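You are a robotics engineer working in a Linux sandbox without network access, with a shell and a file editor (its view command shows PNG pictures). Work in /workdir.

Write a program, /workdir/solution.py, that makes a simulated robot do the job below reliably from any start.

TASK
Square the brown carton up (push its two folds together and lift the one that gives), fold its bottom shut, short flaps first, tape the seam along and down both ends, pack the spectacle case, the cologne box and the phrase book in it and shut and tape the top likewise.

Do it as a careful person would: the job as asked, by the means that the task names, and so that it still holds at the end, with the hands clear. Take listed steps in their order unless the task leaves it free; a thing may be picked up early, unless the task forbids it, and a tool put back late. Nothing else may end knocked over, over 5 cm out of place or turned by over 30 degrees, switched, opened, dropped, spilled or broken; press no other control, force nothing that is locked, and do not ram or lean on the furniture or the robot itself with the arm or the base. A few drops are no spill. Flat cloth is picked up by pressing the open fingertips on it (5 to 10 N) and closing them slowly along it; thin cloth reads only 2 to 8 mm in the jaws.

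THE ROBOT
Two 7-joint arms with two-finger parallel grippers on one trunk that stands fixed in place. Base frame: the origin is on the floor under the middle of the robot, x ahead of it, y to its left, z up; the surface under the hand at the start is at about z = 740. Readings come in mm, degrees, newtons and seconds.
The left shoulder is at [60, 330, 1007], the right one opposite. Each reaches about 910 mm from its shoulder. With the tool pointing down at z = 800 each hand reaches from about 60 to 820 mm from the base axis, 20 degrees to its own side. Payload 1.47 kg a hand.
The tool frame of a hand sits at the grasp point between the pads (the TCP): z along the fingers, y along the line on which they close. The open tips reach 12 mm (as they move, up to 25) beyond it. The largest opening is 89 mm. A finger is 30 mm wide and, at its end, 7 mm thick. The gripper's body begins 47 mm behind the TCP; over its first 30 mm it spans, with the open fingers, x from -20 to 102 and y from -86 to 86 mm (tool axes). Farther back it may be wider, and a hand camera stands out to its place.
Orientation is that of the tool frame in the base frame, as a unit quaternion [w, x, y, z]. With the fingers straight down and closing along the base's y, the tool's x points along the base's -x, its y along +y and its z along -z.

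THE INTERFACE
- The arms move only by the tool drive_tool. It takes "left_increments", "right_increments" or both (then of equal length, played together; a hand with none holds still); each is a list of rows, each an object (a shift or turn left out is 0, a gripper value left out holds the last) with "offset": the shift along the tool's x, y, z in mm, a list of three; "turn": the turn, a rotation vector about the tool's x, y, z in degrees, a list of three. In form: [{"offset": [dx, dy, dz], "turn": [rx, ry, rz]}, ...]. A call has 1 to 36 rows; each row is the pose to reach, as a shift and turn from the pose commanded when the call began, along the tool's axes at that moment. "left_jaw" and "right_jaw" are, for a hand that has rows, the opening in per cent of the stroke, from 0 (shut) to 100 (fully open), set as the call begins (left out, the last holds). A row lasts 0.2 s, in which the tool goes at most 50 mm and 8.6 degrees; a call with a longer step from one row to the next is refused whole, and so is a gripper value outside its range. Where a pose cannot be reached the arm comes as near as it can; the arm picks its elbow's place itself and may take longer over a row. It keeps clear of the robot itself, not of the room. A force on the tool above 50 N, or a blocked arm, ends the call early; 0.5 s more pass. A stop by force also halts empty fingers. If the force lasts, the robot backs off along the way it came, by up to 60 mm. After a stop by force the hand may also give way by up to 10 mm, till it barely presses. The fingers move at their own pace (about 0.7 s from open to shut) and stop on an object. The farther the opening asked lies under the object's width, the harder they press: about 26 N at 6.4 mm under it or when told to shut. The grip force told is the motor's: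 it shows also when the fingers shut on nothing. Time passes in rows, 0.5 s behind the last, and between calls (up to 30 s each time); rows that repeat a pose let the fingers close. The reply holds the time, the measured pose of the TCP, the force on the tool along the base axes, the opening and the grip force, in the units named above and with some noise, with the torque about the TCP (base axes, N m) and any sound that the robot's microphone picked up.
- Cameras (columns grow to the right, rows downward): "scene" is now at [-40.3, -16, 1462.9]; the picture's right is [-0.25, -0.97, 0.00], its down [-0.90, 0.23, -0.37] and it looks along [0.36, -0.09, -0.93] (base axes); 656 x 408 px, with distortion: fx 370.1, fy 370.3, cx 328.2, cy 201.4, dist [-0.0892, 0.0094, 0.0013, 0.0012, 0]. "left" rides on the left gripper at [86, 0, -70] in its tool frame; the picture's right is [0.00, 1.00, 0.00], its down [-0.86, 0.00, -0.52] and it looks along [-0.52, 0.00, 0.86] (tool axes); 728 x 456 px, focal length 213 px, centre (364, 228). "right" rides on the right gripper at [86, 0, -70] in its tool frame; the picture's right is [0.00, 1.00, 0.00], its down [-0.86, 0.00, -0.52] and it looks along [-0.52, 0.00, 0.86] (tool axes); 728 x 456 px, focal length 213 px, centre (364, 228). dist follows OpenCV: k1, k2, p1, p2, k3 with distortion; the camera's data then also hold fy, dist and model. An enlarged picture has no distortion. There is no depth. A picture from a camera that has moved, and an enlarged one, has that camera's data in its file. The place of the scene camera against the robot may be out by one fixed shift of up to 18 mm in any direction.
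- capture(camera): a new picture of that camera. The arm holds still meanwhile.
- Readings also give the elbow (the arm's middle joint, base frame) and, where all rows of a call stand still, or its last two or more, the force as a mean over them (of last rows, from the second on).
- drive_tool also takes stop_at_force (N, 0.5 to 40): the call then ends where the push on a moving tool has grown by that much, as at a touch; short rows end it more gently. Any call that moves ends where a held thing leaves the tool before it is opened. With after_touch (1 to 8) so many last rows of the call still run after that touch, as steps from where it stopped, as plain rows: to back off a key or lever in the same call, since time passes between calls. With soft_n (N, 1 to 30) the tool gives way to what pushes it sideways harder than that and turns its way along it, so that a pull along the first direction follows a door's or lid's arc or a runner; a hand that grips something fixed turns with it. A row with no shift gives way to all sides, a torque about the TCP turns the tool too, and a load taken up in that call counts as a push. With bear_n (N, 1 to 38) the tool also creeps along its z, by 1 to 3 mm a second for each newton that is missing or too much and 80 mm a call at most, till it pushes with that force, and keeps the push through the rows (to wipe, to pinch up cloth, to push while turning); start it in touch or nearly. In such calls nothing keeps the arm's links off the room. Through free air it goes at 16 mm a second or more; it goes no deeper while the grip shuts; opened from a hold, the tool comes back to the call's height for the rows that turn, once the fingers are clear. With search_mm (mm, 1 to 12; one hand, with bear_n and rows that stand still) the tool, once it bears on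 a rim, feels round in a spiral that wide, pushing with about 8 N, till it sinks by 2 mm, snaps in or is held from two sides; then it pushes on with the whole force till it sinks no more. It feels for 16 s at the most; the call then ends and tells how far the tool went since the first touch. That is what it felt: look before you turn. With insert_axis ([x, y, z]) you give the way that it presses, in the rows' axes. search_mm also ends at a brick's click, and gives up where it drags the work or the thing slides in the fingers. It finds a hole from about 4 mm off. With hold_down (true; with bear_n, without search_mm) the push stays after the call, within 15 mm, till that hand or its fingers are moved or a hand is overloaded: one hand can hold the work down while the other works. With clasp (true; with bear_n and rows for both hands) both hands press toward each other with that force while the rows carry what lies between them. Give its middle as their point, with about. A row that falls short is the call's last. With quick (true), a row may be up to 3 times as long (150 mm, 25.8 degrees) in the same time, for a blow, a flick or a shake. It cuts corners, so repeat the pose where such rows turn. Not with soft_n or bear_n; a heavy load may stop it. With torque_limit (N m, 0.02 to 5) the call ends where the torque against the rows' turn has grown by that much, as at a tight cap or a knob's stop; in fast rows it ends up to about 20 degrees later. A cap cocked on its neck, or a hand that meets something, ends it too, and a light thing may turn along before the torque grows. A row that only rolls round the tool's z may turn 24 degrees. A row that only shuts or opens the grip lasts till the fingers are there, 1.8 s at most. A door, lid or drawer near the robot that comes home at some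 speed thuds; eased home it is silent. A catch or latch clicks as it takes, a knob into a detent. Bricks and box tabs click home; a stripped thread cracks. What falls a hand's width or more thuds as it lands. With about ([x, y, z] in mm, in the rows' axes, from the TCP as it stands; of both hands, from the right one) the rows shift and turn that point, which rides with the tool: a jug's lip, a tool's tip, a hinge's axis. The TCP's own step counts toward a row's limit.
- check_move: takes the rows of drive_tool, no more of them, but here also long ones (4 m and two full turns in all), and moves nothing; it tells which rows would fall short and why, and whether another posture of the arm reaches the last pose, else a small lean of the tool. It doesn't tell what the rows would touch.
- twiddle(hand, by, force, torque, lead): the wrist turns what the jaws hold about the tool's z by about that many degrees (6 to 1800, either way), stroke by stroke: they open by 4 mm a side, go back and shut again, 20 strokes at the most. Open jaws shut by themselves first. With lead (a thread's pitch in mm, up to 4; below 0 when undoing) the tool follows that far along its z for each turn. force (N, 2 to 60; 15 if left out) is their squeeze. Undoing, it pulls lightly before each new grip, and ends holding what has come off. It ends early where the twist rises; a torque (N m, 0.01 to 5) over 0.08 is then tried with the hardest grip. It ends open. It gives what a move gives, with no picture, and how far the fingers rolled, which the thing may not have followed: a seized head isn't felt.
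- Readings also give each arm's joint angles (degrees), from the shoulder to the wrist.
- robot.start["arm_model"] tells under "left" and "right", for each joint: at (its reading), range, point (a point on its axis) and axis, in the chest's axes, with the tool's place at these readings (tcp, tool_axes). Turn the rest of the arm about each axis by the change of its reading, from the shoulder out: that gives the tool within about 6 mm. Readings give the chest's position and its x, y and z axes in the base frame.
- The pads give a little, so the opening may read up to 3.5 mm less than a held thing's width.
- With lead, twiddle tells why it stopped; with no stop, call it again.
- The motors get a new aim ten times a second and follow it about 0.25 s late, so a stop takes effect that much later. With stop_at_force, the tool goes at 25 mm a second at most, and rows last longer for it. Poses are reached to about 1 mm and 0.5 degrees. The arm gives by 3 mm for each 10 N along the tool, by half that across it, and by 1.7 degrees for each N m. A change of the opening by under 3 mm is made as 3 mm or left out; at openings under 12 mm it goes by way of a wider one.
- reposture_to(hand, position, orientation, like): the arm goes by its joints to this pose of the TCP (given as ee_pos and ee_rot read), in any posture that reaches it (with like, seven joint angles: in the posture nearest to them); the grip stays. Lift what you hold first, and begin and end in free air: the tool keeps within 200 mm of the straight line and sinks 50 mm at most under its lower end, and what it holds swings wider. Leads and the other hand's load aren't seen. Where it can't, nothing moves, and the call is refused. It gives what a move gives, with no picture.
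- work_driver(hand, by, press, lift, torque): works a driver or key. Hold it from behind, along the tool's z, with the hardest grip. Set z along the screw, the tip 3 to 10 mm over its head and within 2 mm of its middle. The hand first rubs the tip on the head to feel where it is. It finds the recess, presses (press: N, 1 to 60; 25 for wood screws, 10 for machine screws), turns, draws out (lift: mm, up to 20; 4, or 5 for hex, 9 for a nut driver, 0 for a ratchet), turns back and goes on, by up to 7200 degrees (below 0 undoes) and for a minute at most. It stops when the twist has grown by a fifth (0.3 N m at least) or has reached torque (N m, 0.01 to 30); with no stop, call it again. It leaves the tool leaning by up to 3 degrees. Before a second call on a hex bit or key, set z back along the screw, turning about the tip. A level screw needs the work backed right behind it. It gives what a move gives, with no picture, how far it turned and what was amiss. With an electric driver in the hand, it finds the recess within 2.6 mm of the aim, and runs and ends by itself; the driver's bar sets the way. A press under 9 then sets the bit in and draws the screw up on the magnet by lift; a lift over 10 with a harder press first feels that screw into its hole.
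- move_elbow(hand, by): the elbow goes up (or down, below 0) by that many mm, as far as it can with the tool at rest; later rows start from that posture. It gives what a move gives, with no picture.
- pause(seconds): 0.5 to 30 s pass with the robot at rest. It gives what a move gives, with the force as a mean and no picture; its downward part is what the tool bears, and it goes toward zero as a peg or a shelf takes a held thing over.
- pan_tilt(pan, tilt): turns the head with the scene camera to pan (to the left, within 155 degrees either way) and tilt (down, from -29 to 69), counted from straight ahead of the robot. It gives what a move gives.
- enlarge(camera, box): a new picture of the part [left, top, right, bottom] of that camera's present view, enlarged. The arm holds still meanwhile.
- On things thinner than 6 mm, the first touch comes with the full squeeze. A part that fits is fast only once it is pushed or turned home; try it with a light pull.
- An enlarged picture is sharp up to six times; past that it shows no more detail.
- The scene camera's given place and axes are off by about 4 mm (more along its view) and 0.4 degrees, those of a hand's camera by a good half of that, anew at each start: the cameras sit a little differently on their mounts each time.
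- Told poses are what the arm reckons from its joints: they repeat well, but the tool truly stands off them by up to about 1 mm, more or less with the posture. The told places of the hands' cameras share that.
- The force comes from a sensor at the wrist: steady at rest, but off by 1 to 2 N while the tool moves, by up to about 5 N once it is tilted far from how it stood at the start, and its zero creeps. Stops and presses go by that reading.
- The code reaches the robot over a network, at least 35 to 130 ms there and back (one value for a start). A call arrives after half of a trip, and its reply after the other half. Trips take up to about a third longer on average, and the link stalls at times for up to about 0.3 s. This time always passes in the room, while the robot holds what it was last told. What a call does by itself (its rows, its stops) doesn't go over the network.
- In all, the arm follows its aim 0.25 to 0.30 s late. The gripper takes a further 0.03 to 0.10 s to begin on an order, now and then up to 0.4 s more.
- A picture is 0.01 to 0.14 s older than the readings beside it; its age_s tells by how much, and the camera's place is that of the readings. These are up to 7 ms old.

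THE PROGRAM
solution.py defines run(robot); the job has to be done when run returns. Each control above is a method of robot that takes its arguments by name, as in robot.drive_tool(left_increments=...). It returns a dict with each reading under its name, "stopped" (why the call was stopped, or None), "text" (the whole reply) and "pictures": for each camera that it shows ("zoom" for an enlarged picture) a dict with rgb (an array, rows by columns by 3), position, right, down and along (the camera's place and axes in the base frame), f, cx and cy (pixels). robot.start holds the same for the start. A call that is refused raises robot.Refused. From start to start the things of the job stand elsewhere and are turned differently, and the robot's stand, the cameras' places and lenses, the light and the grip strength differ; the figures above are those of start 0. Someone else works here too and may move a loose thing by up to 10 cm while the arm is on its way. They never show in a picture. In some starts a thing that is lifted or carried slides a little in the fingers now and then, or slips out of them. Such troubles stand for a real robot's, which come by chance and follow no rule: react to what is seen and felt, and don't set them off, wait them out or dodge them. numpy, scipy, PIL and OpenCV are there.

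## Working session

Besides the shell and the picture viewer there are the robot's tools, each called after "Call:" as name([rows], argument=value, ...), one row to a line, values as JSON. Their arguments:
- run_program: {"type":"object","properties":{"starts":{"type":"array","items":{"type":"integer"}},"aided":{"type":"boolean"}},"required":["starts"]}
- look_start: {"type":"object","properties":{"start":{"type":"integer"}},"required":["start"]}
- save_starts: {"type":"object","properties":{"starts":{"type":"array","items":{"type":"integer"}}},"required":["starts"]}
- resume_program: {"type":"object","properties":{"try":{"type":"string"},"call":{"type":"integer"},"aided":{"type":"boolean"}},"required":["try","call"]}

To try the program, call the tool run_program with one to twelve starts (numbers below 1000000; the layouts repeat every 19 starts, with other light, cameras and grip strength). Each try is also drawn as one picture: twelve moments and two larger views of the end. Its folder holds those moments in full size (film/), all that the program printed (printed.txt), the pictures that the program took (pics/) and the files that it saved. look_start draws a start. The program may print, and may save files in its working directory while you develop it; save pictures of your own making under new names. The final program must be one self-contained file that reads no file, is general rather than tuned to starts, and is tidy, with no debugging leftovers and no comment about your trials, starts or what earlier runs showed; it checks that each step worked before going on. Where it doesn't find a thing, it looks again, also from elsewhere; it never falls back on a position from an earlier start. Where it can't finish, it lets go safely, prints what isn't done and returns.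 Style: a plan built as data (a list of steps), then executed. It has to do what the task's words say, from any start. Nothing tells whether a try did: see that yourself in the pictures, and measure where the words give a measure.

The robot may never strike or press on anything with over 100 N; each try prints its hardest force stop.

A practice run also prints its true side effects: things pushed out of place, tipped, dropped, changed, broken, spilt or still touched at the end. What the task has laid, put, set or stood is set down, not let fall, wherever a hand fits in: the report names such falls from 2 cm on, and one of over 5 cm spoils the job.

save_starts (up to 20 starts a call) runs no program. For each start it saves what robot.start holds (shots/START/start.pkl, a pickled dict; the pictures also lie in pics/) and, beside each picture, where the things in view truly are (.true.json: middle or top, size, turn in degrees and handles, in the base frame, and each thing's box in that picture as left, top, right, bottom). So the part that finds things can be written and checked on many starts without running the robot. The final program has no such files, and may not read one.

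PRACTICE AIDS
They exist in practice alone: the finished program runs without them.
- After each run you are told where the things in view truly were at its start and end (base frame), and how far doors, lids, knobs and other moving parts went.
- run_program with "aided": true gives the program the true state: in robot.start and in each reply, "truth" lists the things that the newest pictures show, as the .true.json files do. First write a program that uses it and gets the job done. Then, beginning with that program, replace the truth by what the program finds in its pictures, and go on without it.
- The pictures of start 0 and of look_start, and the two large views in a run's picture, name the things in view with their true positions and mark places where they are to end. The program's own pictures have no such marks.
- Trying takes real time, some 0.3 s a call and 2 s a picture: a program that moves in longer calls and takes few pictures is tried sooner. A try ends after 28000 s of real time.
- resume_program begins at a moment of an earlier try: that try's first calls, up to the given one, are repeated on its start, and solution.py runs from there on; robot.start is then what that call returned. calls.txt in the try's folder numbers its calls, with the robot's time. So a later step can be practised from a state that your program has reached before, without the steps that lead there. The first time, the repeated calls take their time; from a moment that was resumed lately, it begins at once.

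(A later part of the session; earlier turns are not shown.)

```bash
cd /workdir && dev/m 63 s=103 n=40; dev/g 63; ls; ls -d */063* 063* 2>/dev/null | head -20
```

```text
##### 063_start103 step 2
 [0] see tape gun [s] at [340.7 505.6] -126.7 bend -0 misfit 0.11 moved 744 err [ 75.5 1090.1] 35.3
 [2] at square_up:1180 feel_way:1090 feel_way:401 require:35 call 52
 [2] Could not square the carton up: something is in the way.
 [2] see tape gun [s] at [337.9 506.9] -127.8 bend -0 misfit 0.11 moved 3 err [ 74.3 1097.9] 32.2
 [2] close call 0.04 vs 0.3 see flat [lr] at [ 3
 [2] see tube [lr] at [ 365.4 -328.2] -10.3 bend -65 misfit 0.30 moved 85 err [-19.1 -68.2] -11.3
 [2] at square_up:1180 feel_way:1090 feel_way:401 require:35 call 84
 [2] Could not square the carton up: something is in the way.
 [2] see tape gun [s] at [338.1 509.1] -128.1 bend -0 misfit 0.10 moved 2 err [ 74.9 1099.4] 30.9
 [2] close call 0.04 vs 0.31 see flat [lr] at [ 3
 [2] see tube [lr] at [ 364.5 -307. ] -29.9 bend -26 misfit 0.31 moved 66 err [-20. -47.] -30.9
 [2] at square_up:1180 feel_way:1090 feel_way:401 require:35 call 116
 [2] Could not square the carton up: something is in the way.
 [2] see tape gun [s] at [338.4 506.7] -127.4 bend -0 misfit 0.11 moved 2 err [ 74.3 1099.7] 31.6
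 [2] close call 0.03 vs 0.3 see flat [lr] at [ 3
 [2] see tube [lr] at [ 366.6 -328.5] -10.4 bend -26 misfit 0.30 moved 84 err [-17.9 -68.5] -11.4
 [2] at square_up:1180 feel_way:1090 feel_way:401 require:35 call 148
 [2] Could not square the carton up: something is in the way.
 [2] see tape gun [s] at [338.3 507. ] -127.6 bend 1 misfit 0.12 moved 0 err [ 75.4 1099.5] 31.4
 [2] close call 0.03 vs 0.31 see flat [lr] at [ 3
 [2] see tube [lr] at [ 362.9 -308.1] -29.4 bend -26 misfit 0.31 moved 68 err [-21.6 -48.1] -30.4
 [2] at square_up:1180 feel_way:1090 feel_way:401 require:35 call 180
 [2] Could not square the carton up: something is in the way.
 [2] see tape gun [s] at [338.1 508.5] -128.0 bend 0 misfit 0.11 moved 1 err [ 72.7 1100.1] 32.0
 [2] close call 0.04 vs 0.31 see flat [lr] at [ 3
 [2] see tube [lr] at [ 363.9 -307. ] -29.1 bend -27 misfit 0.31 moved 66 err [-20.6 -47. ] -30.1
 [2] at square_up:1180 feel_way:1090 feel_way:401 require:35 call 212
 [2] Could not square the carton up: something is in the way.
 [2] Not done: square the carton up; stand it bottom up; fold the bottom shut; tape the bottom; leave the tape gun in its place; lay it
## 100
 at put_back:1399 _lower2:1716 lower_load:1389 move:397 play:354 check_load:384 call 218
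Could not tape the bottom: the tape gun slipped out of the fingers.
## 101
 at lay_strip:1418 enter:1026 begin:489 withdraw:436 move:397 play:354 check_load:384 call 447
Could not tape the top: the tape gun slipped out of the fingers.
## 102
 at pack:1497 take:1379 call 360
Could not pack the cologne box: the cologne box is not well in the fingers.
## 103
 at square_up:1180 feel_way:1090 feel_way:401 require:35 call 52
Could not square the carton up: something is in the way.
 at square_up:1180 feel_way:1090 feel_way:401 require:35 call 84
Could not square the carton up: something is in the way.
 at square_up:1180 feel_way:1090 feel_way:401 require:35 call 116
Could not square the carton up: something is in the way.
 at square_up:1180 feel_way:1090 feel_way:401 require:35 call 148
Could not square the carton up: something is in the way.
## 104
 at lay_strip:1418 enter:1026 begin:489 withdraw:436 move:397 play:354 check_load:384 call 148
Could not tape the bottom: the tape gun slipped out of the fingers.
 at pack:1497 take:1381 move:397 play:354 check_load:384 call 404
Could not pack the phrase book: the phrase book slipped out of the fingers.
## 105
## 106
 at pack:1498 move:397 play:354 check_load:384 call 360
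Could not pack the cologne box: the cologne box slipped out of the fingers.
 at pack:1500 require:35 call 438
Could not pack the phrase book: the phrase book does not go in.
## 95
 at pack:1497 take:1379 call 321
Could not pack the spectacle case: the spectacle case is not well in the fingers.
 at lay_strip:1418 enter:1026 begin:489 withdraw:436 move:397 play:354 check_load:384 call 462
Could not tape the top: the tape gun slipped out of the fingers.
## 96
 at roll:1207 carry_carton:1106 move:397 play:361 call 88
Could not stand it bottom up: a pose is out of reach.
 at pack:1498 move:397 play:354 check_load:384 call 356
Could not pack the spectacle case: the spectacle case slipped out of the fingers.
## 97
 at pack:1498 move:397 play:354 check_load:384 call 321
Could not pack the spectacle case: the spectacle case slipped out of the fingers.
## 98
 at lay_strip:1418 enter:1026 begin:489 withdraw:436 move:397 play:354 check_load:384 call 156
Could not tape the bottom: the tape gun slipped out of the fingers.
 at lay_strip:1418 enter:1026 begin:489 withdraw:436 move:397 play:354 check_load:384 call 191
Could not tape the bottom: the tape gun slipped out of the fingers.
 at pack:1497 take:1379 call 403
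Could not pack the spectacle case: the spectacle case is not well in the fingers.
 at pack:1498 move:397 play:354 check_load:384 call 456
Could not pack the cologne box: the cologne box slipped out of the fingers.
## 99
 at pack:1497 take:1381 move:397 play:354 check_load:384 call 399
Could not pack the phrase book: the phrase book slipped out of the fingers.
dev
pics
runs
shots
solution.py
src
start0
runs/063_start100
runs/063_start101
runs/063_start102
runs/063_start103
runs/063_start104
runs/063_start105
runs/063_start106
runs/063_start95
runs/063_start96
runs/063_start97
runs/063_start98
runs/063_start99
```

```bash
cd /workdir && wc -l src/*.py && cat src/6_job.py | sed -n 1,420p
```

```text
  155 src/1_geom.py
  357 src/2_arms.py
  116 src/3_shapes.py
  221 src/4_eyes.py
  141 src/5_poses.py
  655 src/6_job.py
 1645 total

# ------------------------------------------------------------------ the steps

# Where both arms work on the carton at ease.
SQUARING_PLACE, WORKPLACE, PACKING_PLACE = vec(418, -260), vec(378, -250), vec(378, -210)


def choose_site(things, room, needs, easiest, leeway):
    """Where to work: in easy reach of both arms, and with the other things off the rectangles needs(site)."""
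    others = np.vstack([pose.place(rim(name)) for name, pose in things.items()])

    def site_fault(site):
        x, y, _ = site.p
        clear = min(clearance(others, pose, np.outer([1, -1], [*half, 1000])) for pose, half in needs(site))
        off = np.abs(site.p[:2] - easiest) / leeway
        return (fault(clear, 45) + fault(room.back - x - 118, 45) + fault(x - room.front - 55, 45)
                + np.sum(off ** 4 + 0.02 * off ** 2))

    return min((on_table(x, y) for x in range(330, 461, 10) for y in range(-400, -79, 10)), key=site_fault)


class Job:
    def __init__(self, robot):
        self.hands = Hands(robot)
        self.eyes = Eyes(self.hands)
        self.room = Room(200.0, 120.0, 550.0, 120.0)
        self.carton, self.shape = on_table(450, MIDLINE), 'flat'
        self.things = dict.fromkeys([GUN, *ITEMS], self.carton)    # where the loose things were last seen
        self.site = self.carton                                    # where the carton was set down
        self.places = {}                                           # where things that were taken up came from

    # -- getting about and finding things

    def enter(self, ways, openings):
        """Brings hands to the first poses of their ways, by way of the travel height."""
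        self.hands.begin(ways, self.room)
        self.hands.move({hand: way[0] for hand, way in ways.items()}, 45, openings=openings)

    def park(self, *which):
        self.hands.withdraw()
        for hand in which:
            rest = Pose(vec(230, 540 * SIDE[hand], TRAVEL_HEIGHT), DOWN)
            if self.hands.aim[hand].gap(rest)[0] > 10:
                self.enter({hand: [rest]}, {})

    def viewpoints(self):
        """Views of the table from the head, and then from high over each half."""
        self.park(*SIDE)
        for pan, tilt in HEAD_POSES:
            self.hands.call('pan_tilt', pan=pan, tilt=tilt)
            yield self.eyes.view('scene')
        for hand, side in SIDE.items():
            self.enter({hand: [Pose(vec(470, MIDLINE + 230 * side, TRAVEL_HEIGHT), turn(Y, -30) @ DOWN)]}, {hand: STROKE})
            yield self.eyes.view(hand)

    def look_around(self):
        """Finds the carton and the loose things anew, roughly; gives those that are nowhere to be seen."""
        unseen = [self.shape, *self.things]
        for view in self.viewpoints():
            for name in unseen.copy():
                sighting = find(name, [view], *((self.things[name], 800) if name in self.things else (self.carton, 400)))
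                if sighting.misfit < ROUGH_FIT:
                    unseen.remove(name)
                    if name in self.things:
                        self.things[name] = sighting.pose
                    else:
                        self.carton = sighting.pose
            if not unseen:
                break
        return unseen

    def survey(self):
        unseen = self.look_around()
        require(not unseen, 'nowhere to be seen: ' + ', '.join(unseen))
        self.room = find_room(next(self.viewpoints()), self.carton, self.things)

    def home_in(self, name, guess, hover):
        """Keeps hands at hover(pose) till their cameras find the thing where they are aimed."""
        for _ in range(4):
            sighting = find(name, self.eyes.look(hover(guess)), guess, 140)
            require(sighting.misfit < ROUGH_FIT, f'"{name}" is not where it was seen')
            self.hands.move(hover(sighting.pose))
            distance, angle = guess.gap(sighting.pose)
            if sighting.misfit < GOOD_FIT and distance < 15 and angle < 6:
                return sighting.pose
            guess = sighting.pose
        raise Trouble(f'no steady sight of "{name}"')

    # -- moving by the carton's frame

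    def in_base(self, local, carton=None):
        """Ways in the base frame from poses or ways in the carton's, making up for a load that has slid."""
        return {hand: [(carton or self.carton) @ pose @ self.hands.slid(hand) for pose in ([way] if isinstance(way, Pose) else way)]
                for hand, way in local.items()}

    def follow(self, local, step=35, **options):
        return self.hands.move(self.in_base(local), step, **options)

    def feel_way(self, local):
        self.hands.feel_way(self.in_base(local))

    def aim_at_carton(self, hover):
        self.carton = self.home_in(self.shape, self.carton, partial(self.in_base, hover))

    def approach_carton(self, local, openings, height=90):
        """Takes the hands over the first of their poses in the carton's frame, and looks."""
        hover = {hand: way[0].moved(height * Z) for hand, way in local.items()}
        self.enter(self.in_base({hand: [hover[hand]] + way for hand, way in local.items()}), openings)
        self.aim_at_carton(hover)
        self.hands.tare(*SIDE)

    def carry_carton(self, frames, step, **options):
        """Moves the carton's frame through poses, both hands riding with it."""
        grips = {hand: self.carton.inverse() @ self.hands.aim[hand] for hand in SIDE}
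        rows = fill_in([[self.carton] + frames], step, 3)[0]
        touched = self.hands.move({hand: [frame @ grip for frame in rows] for hand, grip in grips.items()}, **options)
        self.carton = frames[-1]
        return touched

    def inward(self):
        return {hand: -side * self.carton.R[:, 1] for hand, side in SIDE.items()}

    # -- checks

    def inspect(self, shape):
        """Views of both ends of the carton, which may have got a new shape."""
        top = max(np.vstack(outline(name))[:, 2].max() for name in (self.shape, shape))
        self.enter(self.in_base({hand: facing_end(hand, top) for hand in SIDE}), dict.fromkeys(SIDE, STROKE))
        return self.eyes.look(SIDE)

    def has_become(self, shape):
        """Whether the carton shows this shape rather than its former one."""
        views = self.inspect(shape)
        former, new = (find(name, views, self.carton, 140) for name in (self.shape, shape))
        if new.misfit > min(former.misfit, GOOD_FIT):
            return False
        self.carton, self.shape = new.pose, shape
        return True

    def is_taped(self, shape, middle):
        """Whether tape shows all along the seam and down both ends."""
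        views, top = self.inspect(shape), middle + LONG_HINGE + HALF_BOARD
        carton = find(shape, views, self.carton, 140).pose
        half = np.array([vec(0, along, top) for along in range(0, 97, 16)]
                        + [vec(0, HALF_LENGTH + HALF_BOARD, top - down) for down in (15, 35)])
        if not all(shows_tape(view, carton, half * vec(1, side, 1)) for view, side in zip(views, SIDE.values())):
            return False
        self.carton, self.shape = carton, shape
        return True

    def is_packed(self, name):
        item = ITEMS[name]
        area = max(area_inside(view, self.carton, item.colour) for view in self.eyes.look(['scene', *SIDE]))
        note('area', area / (item.size[0] * item.size[1]))
        if area < 0.15 * item.size[0] * item.size[1]:
            return False
        del self.things[name]
        return True

    # -- the carton's body

    def slide_flat(self):
        """Slides the flat carton to where both folds and all later steps have room."""
        hands = self.hands
        goal = choose_site(self.things, self.room, lambda site: [(site, (40, 215))] + [
            (self.carton.toward(site, part), (118, 175)) for part in (0.25, 0.5, 0.75, 1)], SQUARING_PLACE, (60, 150))
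        rest = {hand: fingertips(vec(0, 130 * side, 14), from_end(hand, 65), FOLD_OPENING, -FINGER_HALF_WIDTH)
                for hand, side in SIDE.items()}
        self.approach_carton({hand: [pose, self.carton.inverse() @ goal @ pose] for hand, pose in rest.items()},
                             dict.fromkeys(SIDE, FOLD_OPENING), 130)
        self.feel_way({hand: pose.moved(4 * Z) for hand, pose in rest.items()})
        hands.press(dict.fromkeys(SIDE, -Z), 8, 3.5)
        self.carry_carton([goal], 8)
        hands.shift(dict.fromkeys(SIDE, 130 * Z), 15)
        self.aim_at_carton({hand: pose.moved(130 * Z) for hand, pose in rest.items()})
        require(np.all(np.less(self.carton.gap(goal), (30, 8))), 'it did not come along')

    def square_up(self):
        """Pushes the folds together, lifts the left one and bends the creases past square."""
        hands = self.hands

        def folds(*slopes, gap=0.0):
            knots = [np.linspace(a, b, 9)[1:] for a, b in zip(slopes, slopes[1:])]
            return {hand: [on_folds(hand, *pair, gap) for pair in (np.vstack(knots) if knots else slopes)] for hand in SIDE}

        beside = {hand: on_folds(hand, 0, 0, 9) for hand in SIDE}
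        whole = folds((0, 0), (63, 63), (8, 72))
        self.approach_carton({hand: [beside[hand]] + whole[hand] for hand in SIDE},
                             dict.fromkeys(SIDE, FOLD_OPENING), 110)
        self.feel_way({hand: pose.moved(8 * Z) for hand, pose in beside.items()})
        self.follow(beside, 3)
        hands.press(self.inward(), 22, 3.3)
        self.carton = self.carton.moved(np.mean([hands.pose(hand).p - (self.carton @ beside[hand]).p for hand in SIDE], 0)
                                        @ self.carton.R[:, 1] * self.carton.R[:, 1])
        hands.shift({'left': 36 * Z + 2 * self.inward()['left']}, 2)
        self.follow(folds((13, 2), (25, 8)), 6)
        self.follow(folds((25, 8), (45, 45), (63, 63)), 10)
        hands.wait(15)
        self.follow(folds((63, 63), (45, 41), (8, 72)), 10)
        hands.shift({hand: -25 * way for hand, way in self.inward().items()}, 3)
        self.carton = self.carton @ Pose(52 * Y, np.eye(3))

    def roll(self, before, after, easiest, half_turn=45):
        """Clasps the end walls and gives the carton a quarter turn away from the robot, on its way to a free site."""
        hands = self.hands
        aloft, gap = 160.0 if half_turn else after + 10, 32 if self.shape == 'tube' else 18
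        site = choose_site(self.things, self.room, lambda site: [(site, (118, 135))], easiest, (40, 65))
        to_site = self.carton.inverse() @ site
        self.approach_carton({hand: [on_end_wall(hand, before, -half_turn, gap)]
                              + [to_site @ on_end_wall(hand, aloft, roll) for roll in sweep(-half_turn, half_turn, 15)]
                              + [to_site @ on_end_wall(hand, after, half_turn, 18)] for hand in SIDE},
                             dict.fromkeys(SIDE, CLASP_OPENING), 130)
        self.feel_way({hand: on_end_wall(hand, before, -half_turn, gap) for hand in SIDE})
        self.follow({hand: on_end_wall(hand, before, -half_turn, -2) for hand in SIDE}, 3)
        hands.press(self.inward(), 12, 2.5)
        try:
            self.carry_carton([self.carton.moved(min(20, aloft - before) * Z), site.moved((aloft - before) * Z)], 10)
            self.carton = self.carton.moved(before * Z)
            self.carry_carton([self.carton @ turned(Y, 2 * half_turn)], 10)
            require(all(hands.force(hand) @ way < -4 for hand, way in self.inward().items()), 'the carton slipped out')
            hands.shift(dict.fromkeys(SIDE, (after + 9 - aloft) * Z), 10)
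        finally:
            self.carton = self.site = site
            lowest = min(hands.aim[hand].p[2] for hand in SIDE)
            hands.shift(dict.fromkeys(SIDE, min(TABLE + 35 - lowest, -20) * Z), 1.5, stop_at_force=3)
            hands.shift({hand: -20 * way for hand, way in self.inward().items()}, 4)

    # -- the flaps

    def shut_bottom(self):
        """Folds opposite flaps together; the short ones go far in, so that they stay down."""
        hands = self.hands

        def arcs(on_flap, first, last):
            return {hand: [on_flap(hand, angle) for angle in sweep(first, last, 7)] for hand in SIDE}

        short, long = arcs(on_short_bottom_flap, -22, 150), arcs(on_long_bottom_flap, -22, 86)
        across = {hand: [on_short_bottom_flap(hand, 70).moved(100 * Z), long[hand][0].moved(60 * Z), long[hand][0]]
                  for hand in SIDE}
        self.approach_carton({hand: short[hand] + across[hand] + long[hand] for hand in SIDE},
                             dict.fromkeys(SIDE, 0))
        self.feel_way({hand: way[0] for hand, way in short.items()})
        self.follow(short)
        peek(self, 'short')
        hands.press({hand: -way for hand, way in self.inward().items()}, 9, 2)
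        peek(self, 'spread')
        self.follow(arcs(on_short_bottom_flap, 150, 70))
        self.follow(across, 20)
        peek(self, 'across')
        require(not self.follow(long, stop_at_force=16), 'the long flaps are blocked')
        peek(self, 'long')
        hands.shift(dict.fromkeys(SIDE, -8 * Z), 2)
        peek(self, 'pressed')
        hands.wait(20)
        self.follow(arcs(on_long_bottom_flap, 84, 35))
        hands.shift(dict.fromkeys(SIDE, 60 * Z))

    def shut_top(self):
        """Folds the short flaps, and holds them down till a long flap lies over them."""
        hands = self.hands
        angles = {'left': [*sweep(-22, 55, 7), *np.linspace(60, 99, 7), *[99] * 7],
                  'right': [*sweep(-22, 55, 7), *[55] * 7, *np.linspace(60, 94, 7)]}
        short = {hand: [on_short_top_flap(hand, angle) for angle in angles[hand]] for hand in SIDE}

        def long(hand, first, last):
            return [on_long_top_flap(hand, angle) for angle in sweep(first, last, 7)]

        wide = {hand: on_long_top_flap(hand, -55).moved(-20 * side * X) for hand, side in SIDE.items()}
        round_corner = [short['left'][-1].moved(vec(0, 25, 45)), short['left'][-1].moved(vec(0, 100, 70)),
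                        wide['left'].moved(vec(0, 120, 50)), wide['left']]
        over_the_top = [short['right'][-1].moved(vec(5, 0, 110)), short['right'][-1].moved(vec(40, -50, 110)),
                        wide['right'].at_height(TOP_UP + 190), wide['right']]
        self.approach_carton(in_turn(short, {'left': round_corner + long('left', -55, 56)},
                                     {'right': over_the_top[:2]}, {'left': long('left', 56, 90)},
                                     {'right': over_the_top[2:] + long('right', -55, 90)}),
                             {'left': 0, 'right': STROKE})
        self.feel_way({hand: way[0] for hand, way in short.items()})
        self.follow(short)
        peek(self, 'short')
        hands.shift({'right': -8 * Z}, 3)
        hands.press({'right': -Z}, 16, 2.5)
        self.follow({'left': round_corner}, 20)
        peek(self, 'held')
        require(not self.follow({'left': long('left', -55, 56)}, stop_at_force=16), 'the near long flap is blocked')
        peek(self, 'near 62')
        self.follow({'right': over_the_top[:2]}, 15)
        peek(self, 'left alone')
        self.follow({'left': long('left', 56, 90)})
        hands.press({'left': -Z}, 14, 2.5)
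        peek(self, 'near')
        self.follow({'right': over_the_top[2:]}, 25, openings={'right': 0})
        require(not self.follow({'right': long('right', -55, 86)}, stop_at_force=16), 'the far long flap is blocked')
        hands.shift({'right': -8 * Z}, 2)
        peek(self, 'far')
        hands.wait(20)
        self.follow({hand: long(hand, 84, 35) for hand in SIDE})
        hands.shift(dict.fromkeys(SIDE, 60 * Z))

    def flare_flaps(self):
        """Bends the long flaps outward, so that the gripper's knuckles fit between them."""
        ways = {hand: [inside_long_flap(hand, angle) for angle in sweep(-18, 90, 7)] for hand in SIDE}
        self.approach_carton(ways, dict.fromkeys(SIDE, 0))
        self.feel_way({hand: way[0] for hand, way in ways.items()})
        self.follow(ways)
        self.follow({hand: way[:6:-1] for hand, way in ways.items()})
        self.hands.shift(dict.fromkeys(SIDE, 80 * Z))

    # -- taking things up and setting them down

    def way_to(self, hand, thing, grip):
        at = thing @ grip.tool
        return [self.hands.arms[hand].in_reach(thing @ grip.hover), at.moved(45 * Z), at]

    def obstacles(self, but):
        """Frames and corners of the carton and the other loose things."""
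        return [(self.carton, np.vstack(outline(self.shape))),
                *[(pose, np.vstack([part, part * (X + Y)])) for name, pose in self.things.items() if name != but
                  for part in outline(name)]]

    def cramped(self, name, poses, opening):
        """How badly a hand that goes for a thing through these poses comes near anything else."""
        points = np.vstack([pose.place(part) for pose in poses for part in hand_parts(opening)])
        return (fault(min(clearance(points, *obstacle) for obstacle in self.obstacles(name)), 15)
                + fault((points[:, 2] + 10 - self.room.height(points, 15)).min(), 12))

    def choose_grip(self, name, grips, onward):
        """The hand and the grip that suit best, once the thing lies clear; onward(hand, grip) gives the poses that follow."""
        def badness(hand, grip):
            way = self.way_to(hand, self.things[name], grip)
            return self.cramped(name, way, grip.wide) + self.hands.fault_of(hand, way + onward(hand, grip), self.room)

        for draws_left in (2, 1, 0):
            self.hands.withdraw()
            worst, hand, grip = min(((badness(*choice), *choice) for choice in product(SIDE, grips)), key=lambda c: c[0])
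            note('pack fault', worst)
            if worst < TOLERABLE or not draws_left:
                return hand, grip
            self.draw_clear(name, hand, grips)

    def draw_clear(self, name, taker, grips):
        """Draws a thing that is out of a hand's reach or too hemmed in for its grip to a better place, with a fingertip."""
        hands, thing, body = self.hands, self.things[name], outline(name)[0]
        top = vec(*body.mean(0)[:2], body[:, 2].max())
        shoulders = {hand: hands.arms[hand].points[1] * (X + Y) + TABLE * Z for hand in SIDE}
        hand = min(SIDE, key=lambda hand: np.linalg.norm(thing.place(top) - shoulders[hand]))

        def way_fault(way):
            swept = np.vstack([thing.moved(part * way).place(rim(name)) for part in (0.25, 0.5, 0.75, 1)])
            end = thing.moved(way)
            x, y, _ = end.place(top)
            reach = np.linalg.norm((end @ grips[0].tool).p - shoulders[taker])
            return (fault(min(clearance(swept, *obstacle) for obstacle in self.obstacles(name)), 15)
                    + min(self.cramped(name, self.way_to(taker, end, grip), grip.wide + 30) for grip in grips)
                    + fault(min(720 - reach, reach - 220), 150)
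                    + fault(min(x - self.room.front, self.room.left - y) - 30, 60))

        way = min((turn(Z, angle) @ X * length for angle in range(0, 360, 20) for length in (60, 100)), key=way_fault)
        outward = (thing.place(top) - shoulders[hand]) * (X + Y)
        R = axes(np.interp(np.linalg.norm(outward), [450, 700], [0, 0.7]) * unit(outward) - Z, outward)

        def over(thing, height):
            return fingertips(thing.place(top) + height * Z, R, 0, -FINGER_HALF_WIDTH)

        self.park(OTHER[hand])
        self.enter({hand: [over(thing, 100), over(thing, 0), over(thing.moved(way), 0)]}, {hand: STROKE})
        thing = self.home_in(name, thing, lambda thing: {hand: over(thing, 100)})
        hands.set_jaws({hand: 0})
        hands.tare(hand)
        hands.feel_way({hand: over(thing, 6)})
        hands.press({hand: -Z}, 6 if name in ITEMS else 14, 3.5)
        hands.shift({hand: way}, 6)
        hands.shift({hand: 100 * Z}, 10)
        hands.set_jaws({hand: STROKE})
        self.things[name] = self.home_in(name, thing.moved(way), lambda thing: {hand: over(thing, 100)})

    def take(self, name, hand, grip, onward=()):
        """Grips a thing and lifts it a little, in a posture that also suits the onward poses."""
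        hands = self.hands
        self.park(OTHER[hand])
        self.enter({hand: [*self.way_to(hand, self.things[name], grip), *onward]}, {hand: grip.wide})
        self.things[name] = self.home_in(name, self.things[name], lambda thing: {hand: self.way_to(hand, thing, grip)[0]})
        way = self.way_to(hand, self.things[name], grip)
        hands.tare(hand)
        hands.feel_way({hand: way[1:]})
        hands.grip(hand, name, grip)
        seen = hands.load.first_seen = self.eyes.load_in_hand() or grip.tool.inverse()
        if abs((seen @ grip.tool).p[0]) > 14 or abs(hands.opening(hand) - grip.width) > 4.5:
            hands.let_go(grip.wide)
            raise Trouble(f'the {name} is not well in the fingers')
        self.places.setdefault(name, self.things[name])
        hands.move({hand: way[1]}, 15)

    def lower_load(self, pose):
        """Lowers the load toward a pose of the tool till it is felt to stand; gives how much too high it is."""
        hands, hand = self.hands, self.hands.load.hand
        self.eyes.watch_load()
        pose = pose @ hands.slid(hand)
        hands.move({hand: pose.at_height(hands.aim[hand].p[2])})
        if not hands.move({hand: pose.moved(14 * Z)}, 15, stop_at_force=6):
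            hands.shift({hand: -30 * Z}, 1.5, stop_at_force=4)
        return hands.pose(hand).p[2] - pose.p[2]

    def put_back(self):
        """Sets whatever is held down in the place that it came from."""
        load = self.hands.load
        if load:
            way = self.way_to(load.hand, self.places[load.name], load.grip)
            self.enter({load.hand: way}, {})
            self.lower_load(way[-1])
            self.hands.let_go(load.grip.wide)
            self.things[load.name] = self.places.pop(load.name)
            self.hands.shift({load.hand: 50 * Z}, 15)

    # -- the tape

    def lay_strip(self, middle):
        """One strip: up the left end, along the seam, down the right end, cut on the blade."""
        top = middle + LONG_HINGE + HALF_BOARD
        seam, low = top + ROLLER, top - TAIL
        way_in = [carrying_gun(-AT_WALL - 60, top + 85), carrying_gun(AT_WALL + 35, top + 85), taping(AT_WALL + 40, top, 0)]
```

```bash
cd /workdir && sed -n 420,660p src/6_job.py; ls runs/063_start103 runs/063_start103/pics | head -60; head -50 runs/063_start103/log.txt
```

```text
        way_in = [carrying_gun(-AT_WALL - 60, top + 85), carrying_gun(AT_WALL + 35, top + 85), taping(AT_WALL + 40, top, 0)]
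        way_out = [taping(-AT_WALL - 20, low + 10, 36), taping(-AT_WALL - 20, top, 30), way_in[0]]
        aside, hover = astride_seam(top + 58, 45).moved(-100 * X), astride_seam(top + 58, -55)
        ways = in_turn({'right': way_in, 'left': [aside] * 3}, {'left': [hover, astride_seam(top, -55)]},
                       {'right': [taping(AT_WALL + 12, low, 0), taping(AT_WALL, seam, 0), taping(80, seam, 0)]},
                       {'left': [hover, aside]}, {'right': [taping(20, seam, 33), taping(-80, seam, 55)]},
                       {'left': [astride_seam(top + 50, 62), astride_seam(top, 62)]},
                       {'right': [taping(-AT_WALL, seam, 55), taping(-AT_WALL, low, 55)] + way_out})
        self.enter(self.in_base(ways), {'left': 0})
        self.follow({'right': way_in[1]}, 25)
        try:
            self.feel_way({'right': way_in[2]})
            self.aim_at_carton({'left': aside, 'right': way_in[2]})
            self.follow({'left': hover})
            self.hands.set_jaws({'left': STROKE})
            self.hands.tare(*SIDE)
            self.pin_flaps(top, -55)
            require(np.all(np.less(self.eyes.watch_load(), (20, 15))), 'the tape gun has slid too far')
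            self.follow({'right': way_in[2]}, 15)
            seam += self.tape_left_end(top)
            self.follow({'left': astride_seam(top + 25, -55)}, 10)
            self.follow({'left': [hover, hover, aside]}, 20, openings={'left': 0})
        except Trouble:
            # The arms are crossed here, and part only the way they came.
            self.hands.ease_off()
            self.hands.shift({'left': 45 * Z, 'right': 20 * Z}, 15)
            self.follow({'left': aside}, 20, openings={'left': 0})
            self.follow({'right': way_in[::-1]}, 20)
            raise
        self.follow({'right': [taping(place, seam, np.interp(place, [-20, 80], [55, 0]), -9 * Z)
                               for place in sweep(76, -80, 6)]}, 12)
        peek(self, 'seam')
        self.follow({'left': astride_seam(top + 50, 62)}, openings={'left': STROKE})
        self.pin_flaps(top, 62)
        self.tape_right_end(top, seam)
        self.follow({'right': way_out}, 15)
        self.follow({'left': astride_seam(top + 40, 62)}, 10)

    def pin_flaps(self, top, along):
        """The left hand holds both long flaps down, and the carton in its place."""
        self.follow({'left': astride_seam(top + 2, along)}, 6)
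        self.hands.press({'left': -Z}, 17, 3.5)

    def tape_left_end(self, top):
        """Rolls up the wall and onto the top; gives how much higher than reckoned the roller bears there."""
        hands, along, seam = self.hands, self.carton.R[:, 1], top + ROLLER
        self.follow({'right': [taping(AT_WALL + gap, top - TAIL, 0) for gap in (12, 0)]}, 15)
        hands.press({'right': -along}, 8, 0.8, 45)
        hands.shift({'right': (TAIL - 12) * Z}, 4)
        peek(self, 'wall 1')
        hands.shift({'right': (10 + ROLLER) * Z}, 3)
        peek(self, 'up')
        for lift in range(-1, 8, 2):
            self.follow({'right': [taping(AT_WALL - 24, seam + lift, 0)] * 3}, 3)
            if hands.force('right') @ along < 2.8:
                break
        note('lift', lift)
        peek(self, 'in')
        hands.press({'right': -Z}, 10, 3.5)
        peek(self, 'pressed')
        hands.shift({'right': -16 * along}, 4)
        peek(self, 'corner')
        require(hands.force('right') @ along < 4, 'the roller is caught on the corner')
        return hands.aim['right'].p[2] - self.in_base({'right': taping(0, seam, 0, -10 * Z)})['right'][0].p[2]

    def tape_right_end(self, top, seam):
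        """Rolls over the edge and down the wall, and tilts the blade into the tape."""
        self.follow({'right': [taping(-AT_WALL, seam, 55, -9 * Z), *[taping(-AT_WALL - 10, top + up, 55) for up in (4, -8)]]}, 4)
        peek(self, 'corner 2')
        self.hands.press({'right': self.carton.R[:, 1]}, 8, 0.8, 45)
        self.hands.shift({'right': (12 - TAIL) * Z}, 4)
        peek(self, 'wall 2')
        self.follow({'right': [taping(-AT_WALL, top - TAIL, lean, 4 * Y) for lean in sweep(55, 36, 2)]})
        peek(self, 'cut')

    # -- packing

    def pack(self, name):
        hands = self.hands
        grips, seated = grips_for(ITEMS[name])
        above = seated.at_height(235)

        def onward(hand, grip):
            lifted = hands.arms[hand].in_reach((self.things[name] @ grip.tool).at_height(TABLE + 235))
            return [*by_the_far_side(lifted, self.carton @ above), self.carton @ seated]

        hand, grip = self.choose_grip(name, grips, onward)
        self.take(name, hand, grip, onward(hand, grip))
        hands.move({hand: onward(hand, grip)[:-1]}, 22)
        self.aim_at_carton({hand: above})
        require(self.lower_load(self.carton @ seated) < 12, f'the {name} does not go in')
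        hands.let_go(grip.width + 7)
        hands.shift({hand: (above.p[2] - seated.p[2]) * Z}, 15)

    # -- when something has gone wrong

    def lay_out(self, name):
        """Lifts the tape gun by its tail till it hangs, and lays it out in its place, right side up."""
        hands, place = self.hands, self.places[GUN]

        def onward(hand, grip):
            upright = turn(Z, 0 if name == GUN else 180) @ grip.tool.R
            down = [place @ laying_out(slope, upright) for slope in sweep(78, 0, 6)]
            tail, in_reach = self.things[name] @ grip.tool, hands.arms[hand].in_reach
            height = TABLE + (340 if tail.p[1] < self.carton.p[1] - 220 else 520)
            over = Pose(down[0].p, place.R @ upright)
            return [*by_the_far_side(*(in_reach(pose.at_height(height)) for pose in (tail, over))), down[0].moved(30 * Z), *down]

        hand, grip = self.choose_grip(name, tail_grips(name), onward)
        self.take(name, hand, grip, onward(hand, grip))
        way = onward(hand, grip)
        hands.move({hand: way[:4]}, 20, 5)
        peek(self, 'hangs')
        hands.move({hand: way[4]}, 2, stop_at_force=3)
        peek(self, 'touch')
        hands.move({hand: way[5:]}, 10)
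        peek(self, 'lies')
        hands.let_go(grip.wide)
        hands.shift({hand: 60 * Z}, 15)
        del self.things[name]
        self.things[GUN] = place

    def find_gun(self):
        """Which way up the tape gun has landed, and where."""
        options = []
        for view in self.viewpoints():
            view.hide([part for name, pose in self.things.items() if SHAPES[name].colour == 'red' for part in outline(name, pose)])
            for name in (GUN, OVERTURNED):
                pose, _, misfit = find(name, [view], self.places[GUN], 800)
                options.append((misfit + 0.12 * (not view.shows_whole(name, pose)), name, pose))
            doubt, name, pose = min(options, key=lambda option: option[0])
            if doubt < 0.12:
                break
        require(doubt < ROUGH_FIT, 'the tape gun is nowhere to be seen')
        return name, pose

    def retrieve_gun(self):
        """Sees to it that the tape gun can be taken again after a fall, and that the carton has not been left shoved aside."""
        self.things = {name: pose for name, pose in self.things.items() if name in ITEMS}
        self.look_around()
        name, self.things[name] = self.find_gun()
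        way = self.way_to('right', self.things[name], TAPING_GRIP)
        if name == OVERTURNED or self.cramped(name, way, TAPING_GRIP.wide) + self.hands.fault_of('right', way, self.room) > TOLERABLE:
            self.lay_out(name)
        if np.any(np.greater(self.carton.gap(self.site), (60, 12))):
            middle = outline(self.shape)[0][:, 2].mean()
            self.roll(middle, middle, WORKPLACE, half_turn=0)

    def return_gun(self):
        if GUN in self.places:
            self.take(GUN, 'right', TAPING_GRIP)
            self.put_back()

    def recover(self):
        """Gets back to empty hands and a known table."""
        self.hands.back_out()
        self.put_back()
        if GUN in self.places:
            self.retrieve_gun()
        else:
            self.look_around()

    def let_go_anywhere(self):
        load = self.hands.load
        if load:
            self.lower_load(self.hands.aim[load.hand].at_height(TABLE + 30))
            self.hands.let_go(load.grip.wide)

    def give_up(self):
        for measure in (self.hands.back_out, self.put_back, self.let_go_anywhere, partial(self.park, *SIDE)):
            with suppress(Trouble):
                measure()


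# ------------------------------------------------------------------ the plan

ATTEMPTS = 6


class Step(NamedTuple):
    title: str
    actions: list
    check: Callable = None    # tells whether the step's goal is reached, where the actions do not see to that


def make_plan(job):
    def carton_step(title, shape, action, *arguments):
        return Step(title, [partial(action, *arguments)], partial(job.has_become, shape))

    def tape_steps(title, shape, middle):
        return [Step(title, [partial(job.take, GUN, 'right', TAPING_GRIP), partial(job.lay_strip, middle), job.put_back],
                     partial(job.is_taped, shape, middle)),
                Step('leave the tape gun in its place', [job.return_gun])]

    return [
        Step('find the things', [job.survey]),
        Step('slide the flat carton clear', [job.slide_flat]),
        carton_step('square the carton up', 'tube', job.square_up),
        carton_step('stand it bottom up', 'upended', job.roll, LYING, BOTTOM_UP, WORKPLACE),
        carton_step('fold the bottom shut', 'bottom folded', job.shut_bottom),
        *tape_steps('tape the bottom', 'bottom taped', BOTTOM_UP),
        carton_step('lay it on its side', 'on its side', job.roll, BOTTOM_UP, LYING, WORKPLACE),
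        carton_step('stand it top up', 'open', job.roll, LYING, TOP_UP, PACKING_PLACE),
        carton_step('spread the top flaps', 'flared', job.flare_flaps),
        *[Step(f'pack the {name}', [partial(job.pack, name)], partial(job.is_packed, name)) for name in ITEMS],
        carton_step('fold the top shut', 'top folded', job.shut_top),
        *tape_steps('tape the top', 'top taped', TOP_UP),
        Step('take the hands clear', [partial(job.park, *SIDE)]),
    ]


def carry_out(job, step):
    """Tries a step till it has worked; tells whether it has."""
    for attempt in range(ATTEMPTS):
        try:
            if attempt:
                job.recover()
                if step.check and step.check():
                    return True
            for action in step.actions:
                action()
            require(not step.check or step.check(), 'it does not look done')
            return True
        except (Trouble, ValueError) as trouble:
            print(f'Could not {step.title}: {trouble}.')
    return False


def run(robot):
    job = Job(robot)
    plan = make_plan(job)
    for number, step in enumerate(plan):
        if not carry_out(job, step):
            job.give_up()
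            print('Not done: ' + '; '.join(left.title for left in plan[number:]) + '.')
            return
runs/063_start103:
calls.txt
film
film.png
log.txt
looks.jsonl
pics
printed.txt
solution.py
state0.json
state1.json
state2.json
state3.json
truth.jsonl

runs/063_start103/pics:
000_left.json
000_left.png
000_right.json
000_right.png
000_scene.json
000_scene.png
013_scene.json
013_scene.png
015_scene.json
015_scene.png
016_scene.json
016_scene.png
023_left.json
023_left.png
024_right.json
024_right.png
026_left.json
026_left.png
028_right.json
028_right.png
045_left.json
045_left.png
046_right.json
046_right.png
049_scene.json
049_scene.png
058_left.json
058_left.png
059_right.json
059_right.png
077_scene.json
077_scene.png
084_left.json
084_left.png
085_right.json
085_right.png
093_left.json
093_left.png
095_right.json
095_right.png
097_left.json
097_left.png
098_right.json
098_right.png
== 0 find the things call 0 t 0
   2 l q [-32 -39 -11 123  -7  95 -41] fault 0.11
   6 r q [-82 -41  18 122  12  97 -66] fault 0.20
   see flat [s] at [ 405.2 -189.4] 10.1 bend 3 misfit 0.06 moved 60 err [10.  13.5] 1.1
   see tape gun [s] at [340.7 505.6] -126.7 bend -0 misfit 0.11 moved 744 err [  75.5 1090.1] 35.3
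   see spectacle case [s] at [294.  162.7] 19.7 bend 1 misfit 0.03 moved 423 err [ 8.  16.7] 0.7
   see cologne box [s] at [466.2 110.4] -32.5 bend -0 misfit 0.02 moved 341 err [13.2 18.4] 1.5
   see phrase book [s] at [580.4 143.2] 84.3 bend 3 misfit 0.02 moved 395 err [ 8.4 21.2] 0.3
   peek  wall ? ? B ? ? ? ? T ? ? ? ? [383, -134, 742] -81 0
   room [207.2 700.2 525.2 698. ]
== 1 slide the flat carton clear call 14 t 15
   15 l q [ 44 -17  -4 115  16  62 -44] fault 0.09
   16 r q [ -51   -5   19   95   20  105 -130] fault 0.10
   see flat [lr] at [ 392.3 -201.8] 8.7 bend -0 misfit 0.02 moved 18
   see flat [lr] at [ 392.4 -201.2] 8.8 bend -0 misfit 0.02 moved 1
   see flat [lr] at [ 384.5 -258. ] 0.8 bend 1 misfit 0.02 moved 5
   peek  wall 2 ? B 0 ? 0 0 T 0 ? 0 0
== 2 square the carton up call 41 t 52
   43 l q [ 41   0   5  90   0  89 137] like [ 52   0  -6  90   0  89 137] fault 0.16
   44 r q [-36 -23  11 112   4  90  63] fault 0.15
   see flat [lr] at [ 384.6 -261.7] 0.7 bend 3 misfit 0.04 moved 4 err [-0.2 -1.7] -0.3
   at ['square_up:1180', 'feel_way:1090', 'feel_way:401', 'require:35'] call 52
Could not square the carton up: something is in the way.
   54 l q [-42 -38  -5 123  -3  94 -46] fault 0.18
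   58 r q [-42 -38  -5 123  -3  95 -47] fault 0.09
   see flat [s] at [ 394.5 -248.8] 0.8 bend -0 misfit 0.02 moved 16 err [ 9.5 11.2] -0.2
   see tape gun [s] at [337.9 506.9] -127.8 bend -0 misfit 0.11 moved 3 err [  74.3 1097.9] 32.2
   see spectacle case [s] at [293.9 162.6] 19.7 bend 1 misfit 0.03 moved 0 err [ 7.9 16.6] 0.7
   see cologne box [s] at [465.8 110.3] -33.0 bend 0 misfit 0.02 moved 0 err [12.8 18.3] 1.0
   see phrase book [s] at [580.8 142.1] 86.2 bend 0 misfit 0.02 moved 1 err [ 8.8 20.1] 2.2
   64 l q [ 29 -16   4 116  30  63 115] fault 0.17
   65 r q [-40  -8   1 101  25 106  54] fault 0.10
   see flat [lr] at [ 384.9 -260.5] 0.6 bend 13 misfit 0.04 moved 15 err [ 0.1 -0.5] -0.4
   see tube [lr] at [ 365.4 -328.2] -10.3 bend -65 misfit 0.30 moved 85 err [-19.1 -68.2] -11.3
   72 l q [ 37   0   7  89   0  90 136] fault 0.09
   73 r q [-34 -22  11 111   4  90  64] fault 0.06
   see flat [lr] at [ 384.3 -261.8] 0.6 bend 3 misfit 0.05 moved 17 err [-0.4 -1.8] -0.4
   see flat [lr] at [ 384.8 -261.3] 0.7 bend -0 misfit 0.04 moved 1 err [-0.  -1.3] -0.3
   at ['square_up:1180', 'feel_way:1090', 'feel_way:401', 'require:35'] call 84
Could not square the carton up: something is in the way.
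   86 l q [-42 -38  -5 123  -3  95 -47] fault 0.18
   90 r q [-42 -38  -5 123  -3  95 -46] fault 0.09
   see flat [s] at [ 395.  -248.1] 0.8 bend -0 misfit 0.02 moved 17 err [10.  11.9] -0.2
   see tape gun [s] at [338.1 509.1] -128.1 bend -0 misfit 0.10 moved 2 err [  74.9 1099.4] 30.9
   see spectacle case [s] at [293.9 162.6] 19.7 bend 0 misfit 0.03 moved 0 err [ 7.9 16.6] 0.7
   see cologne box [s] at [465.8 110.3] -33.0 bend 0 misfit 0.02 moved 0 err [12.8 18.3] 1.0
   see phrase book [s] at [580.8 142.1] 86.2 bend 0 misfit 0.02 moved 0 err [ 8.8 20.1] 2.2
   96 l q [ 29 -16   4 116  30  64 115] fault 0.17
   97 r q [-39  -8   1 101  25 106  53] fault 0.10
   see flat [lr] at [ 385.4 -261.1] 0.8 bend -16 misfit 0.04 moved 16 err [ 0.4 -1.1] -0.2
```

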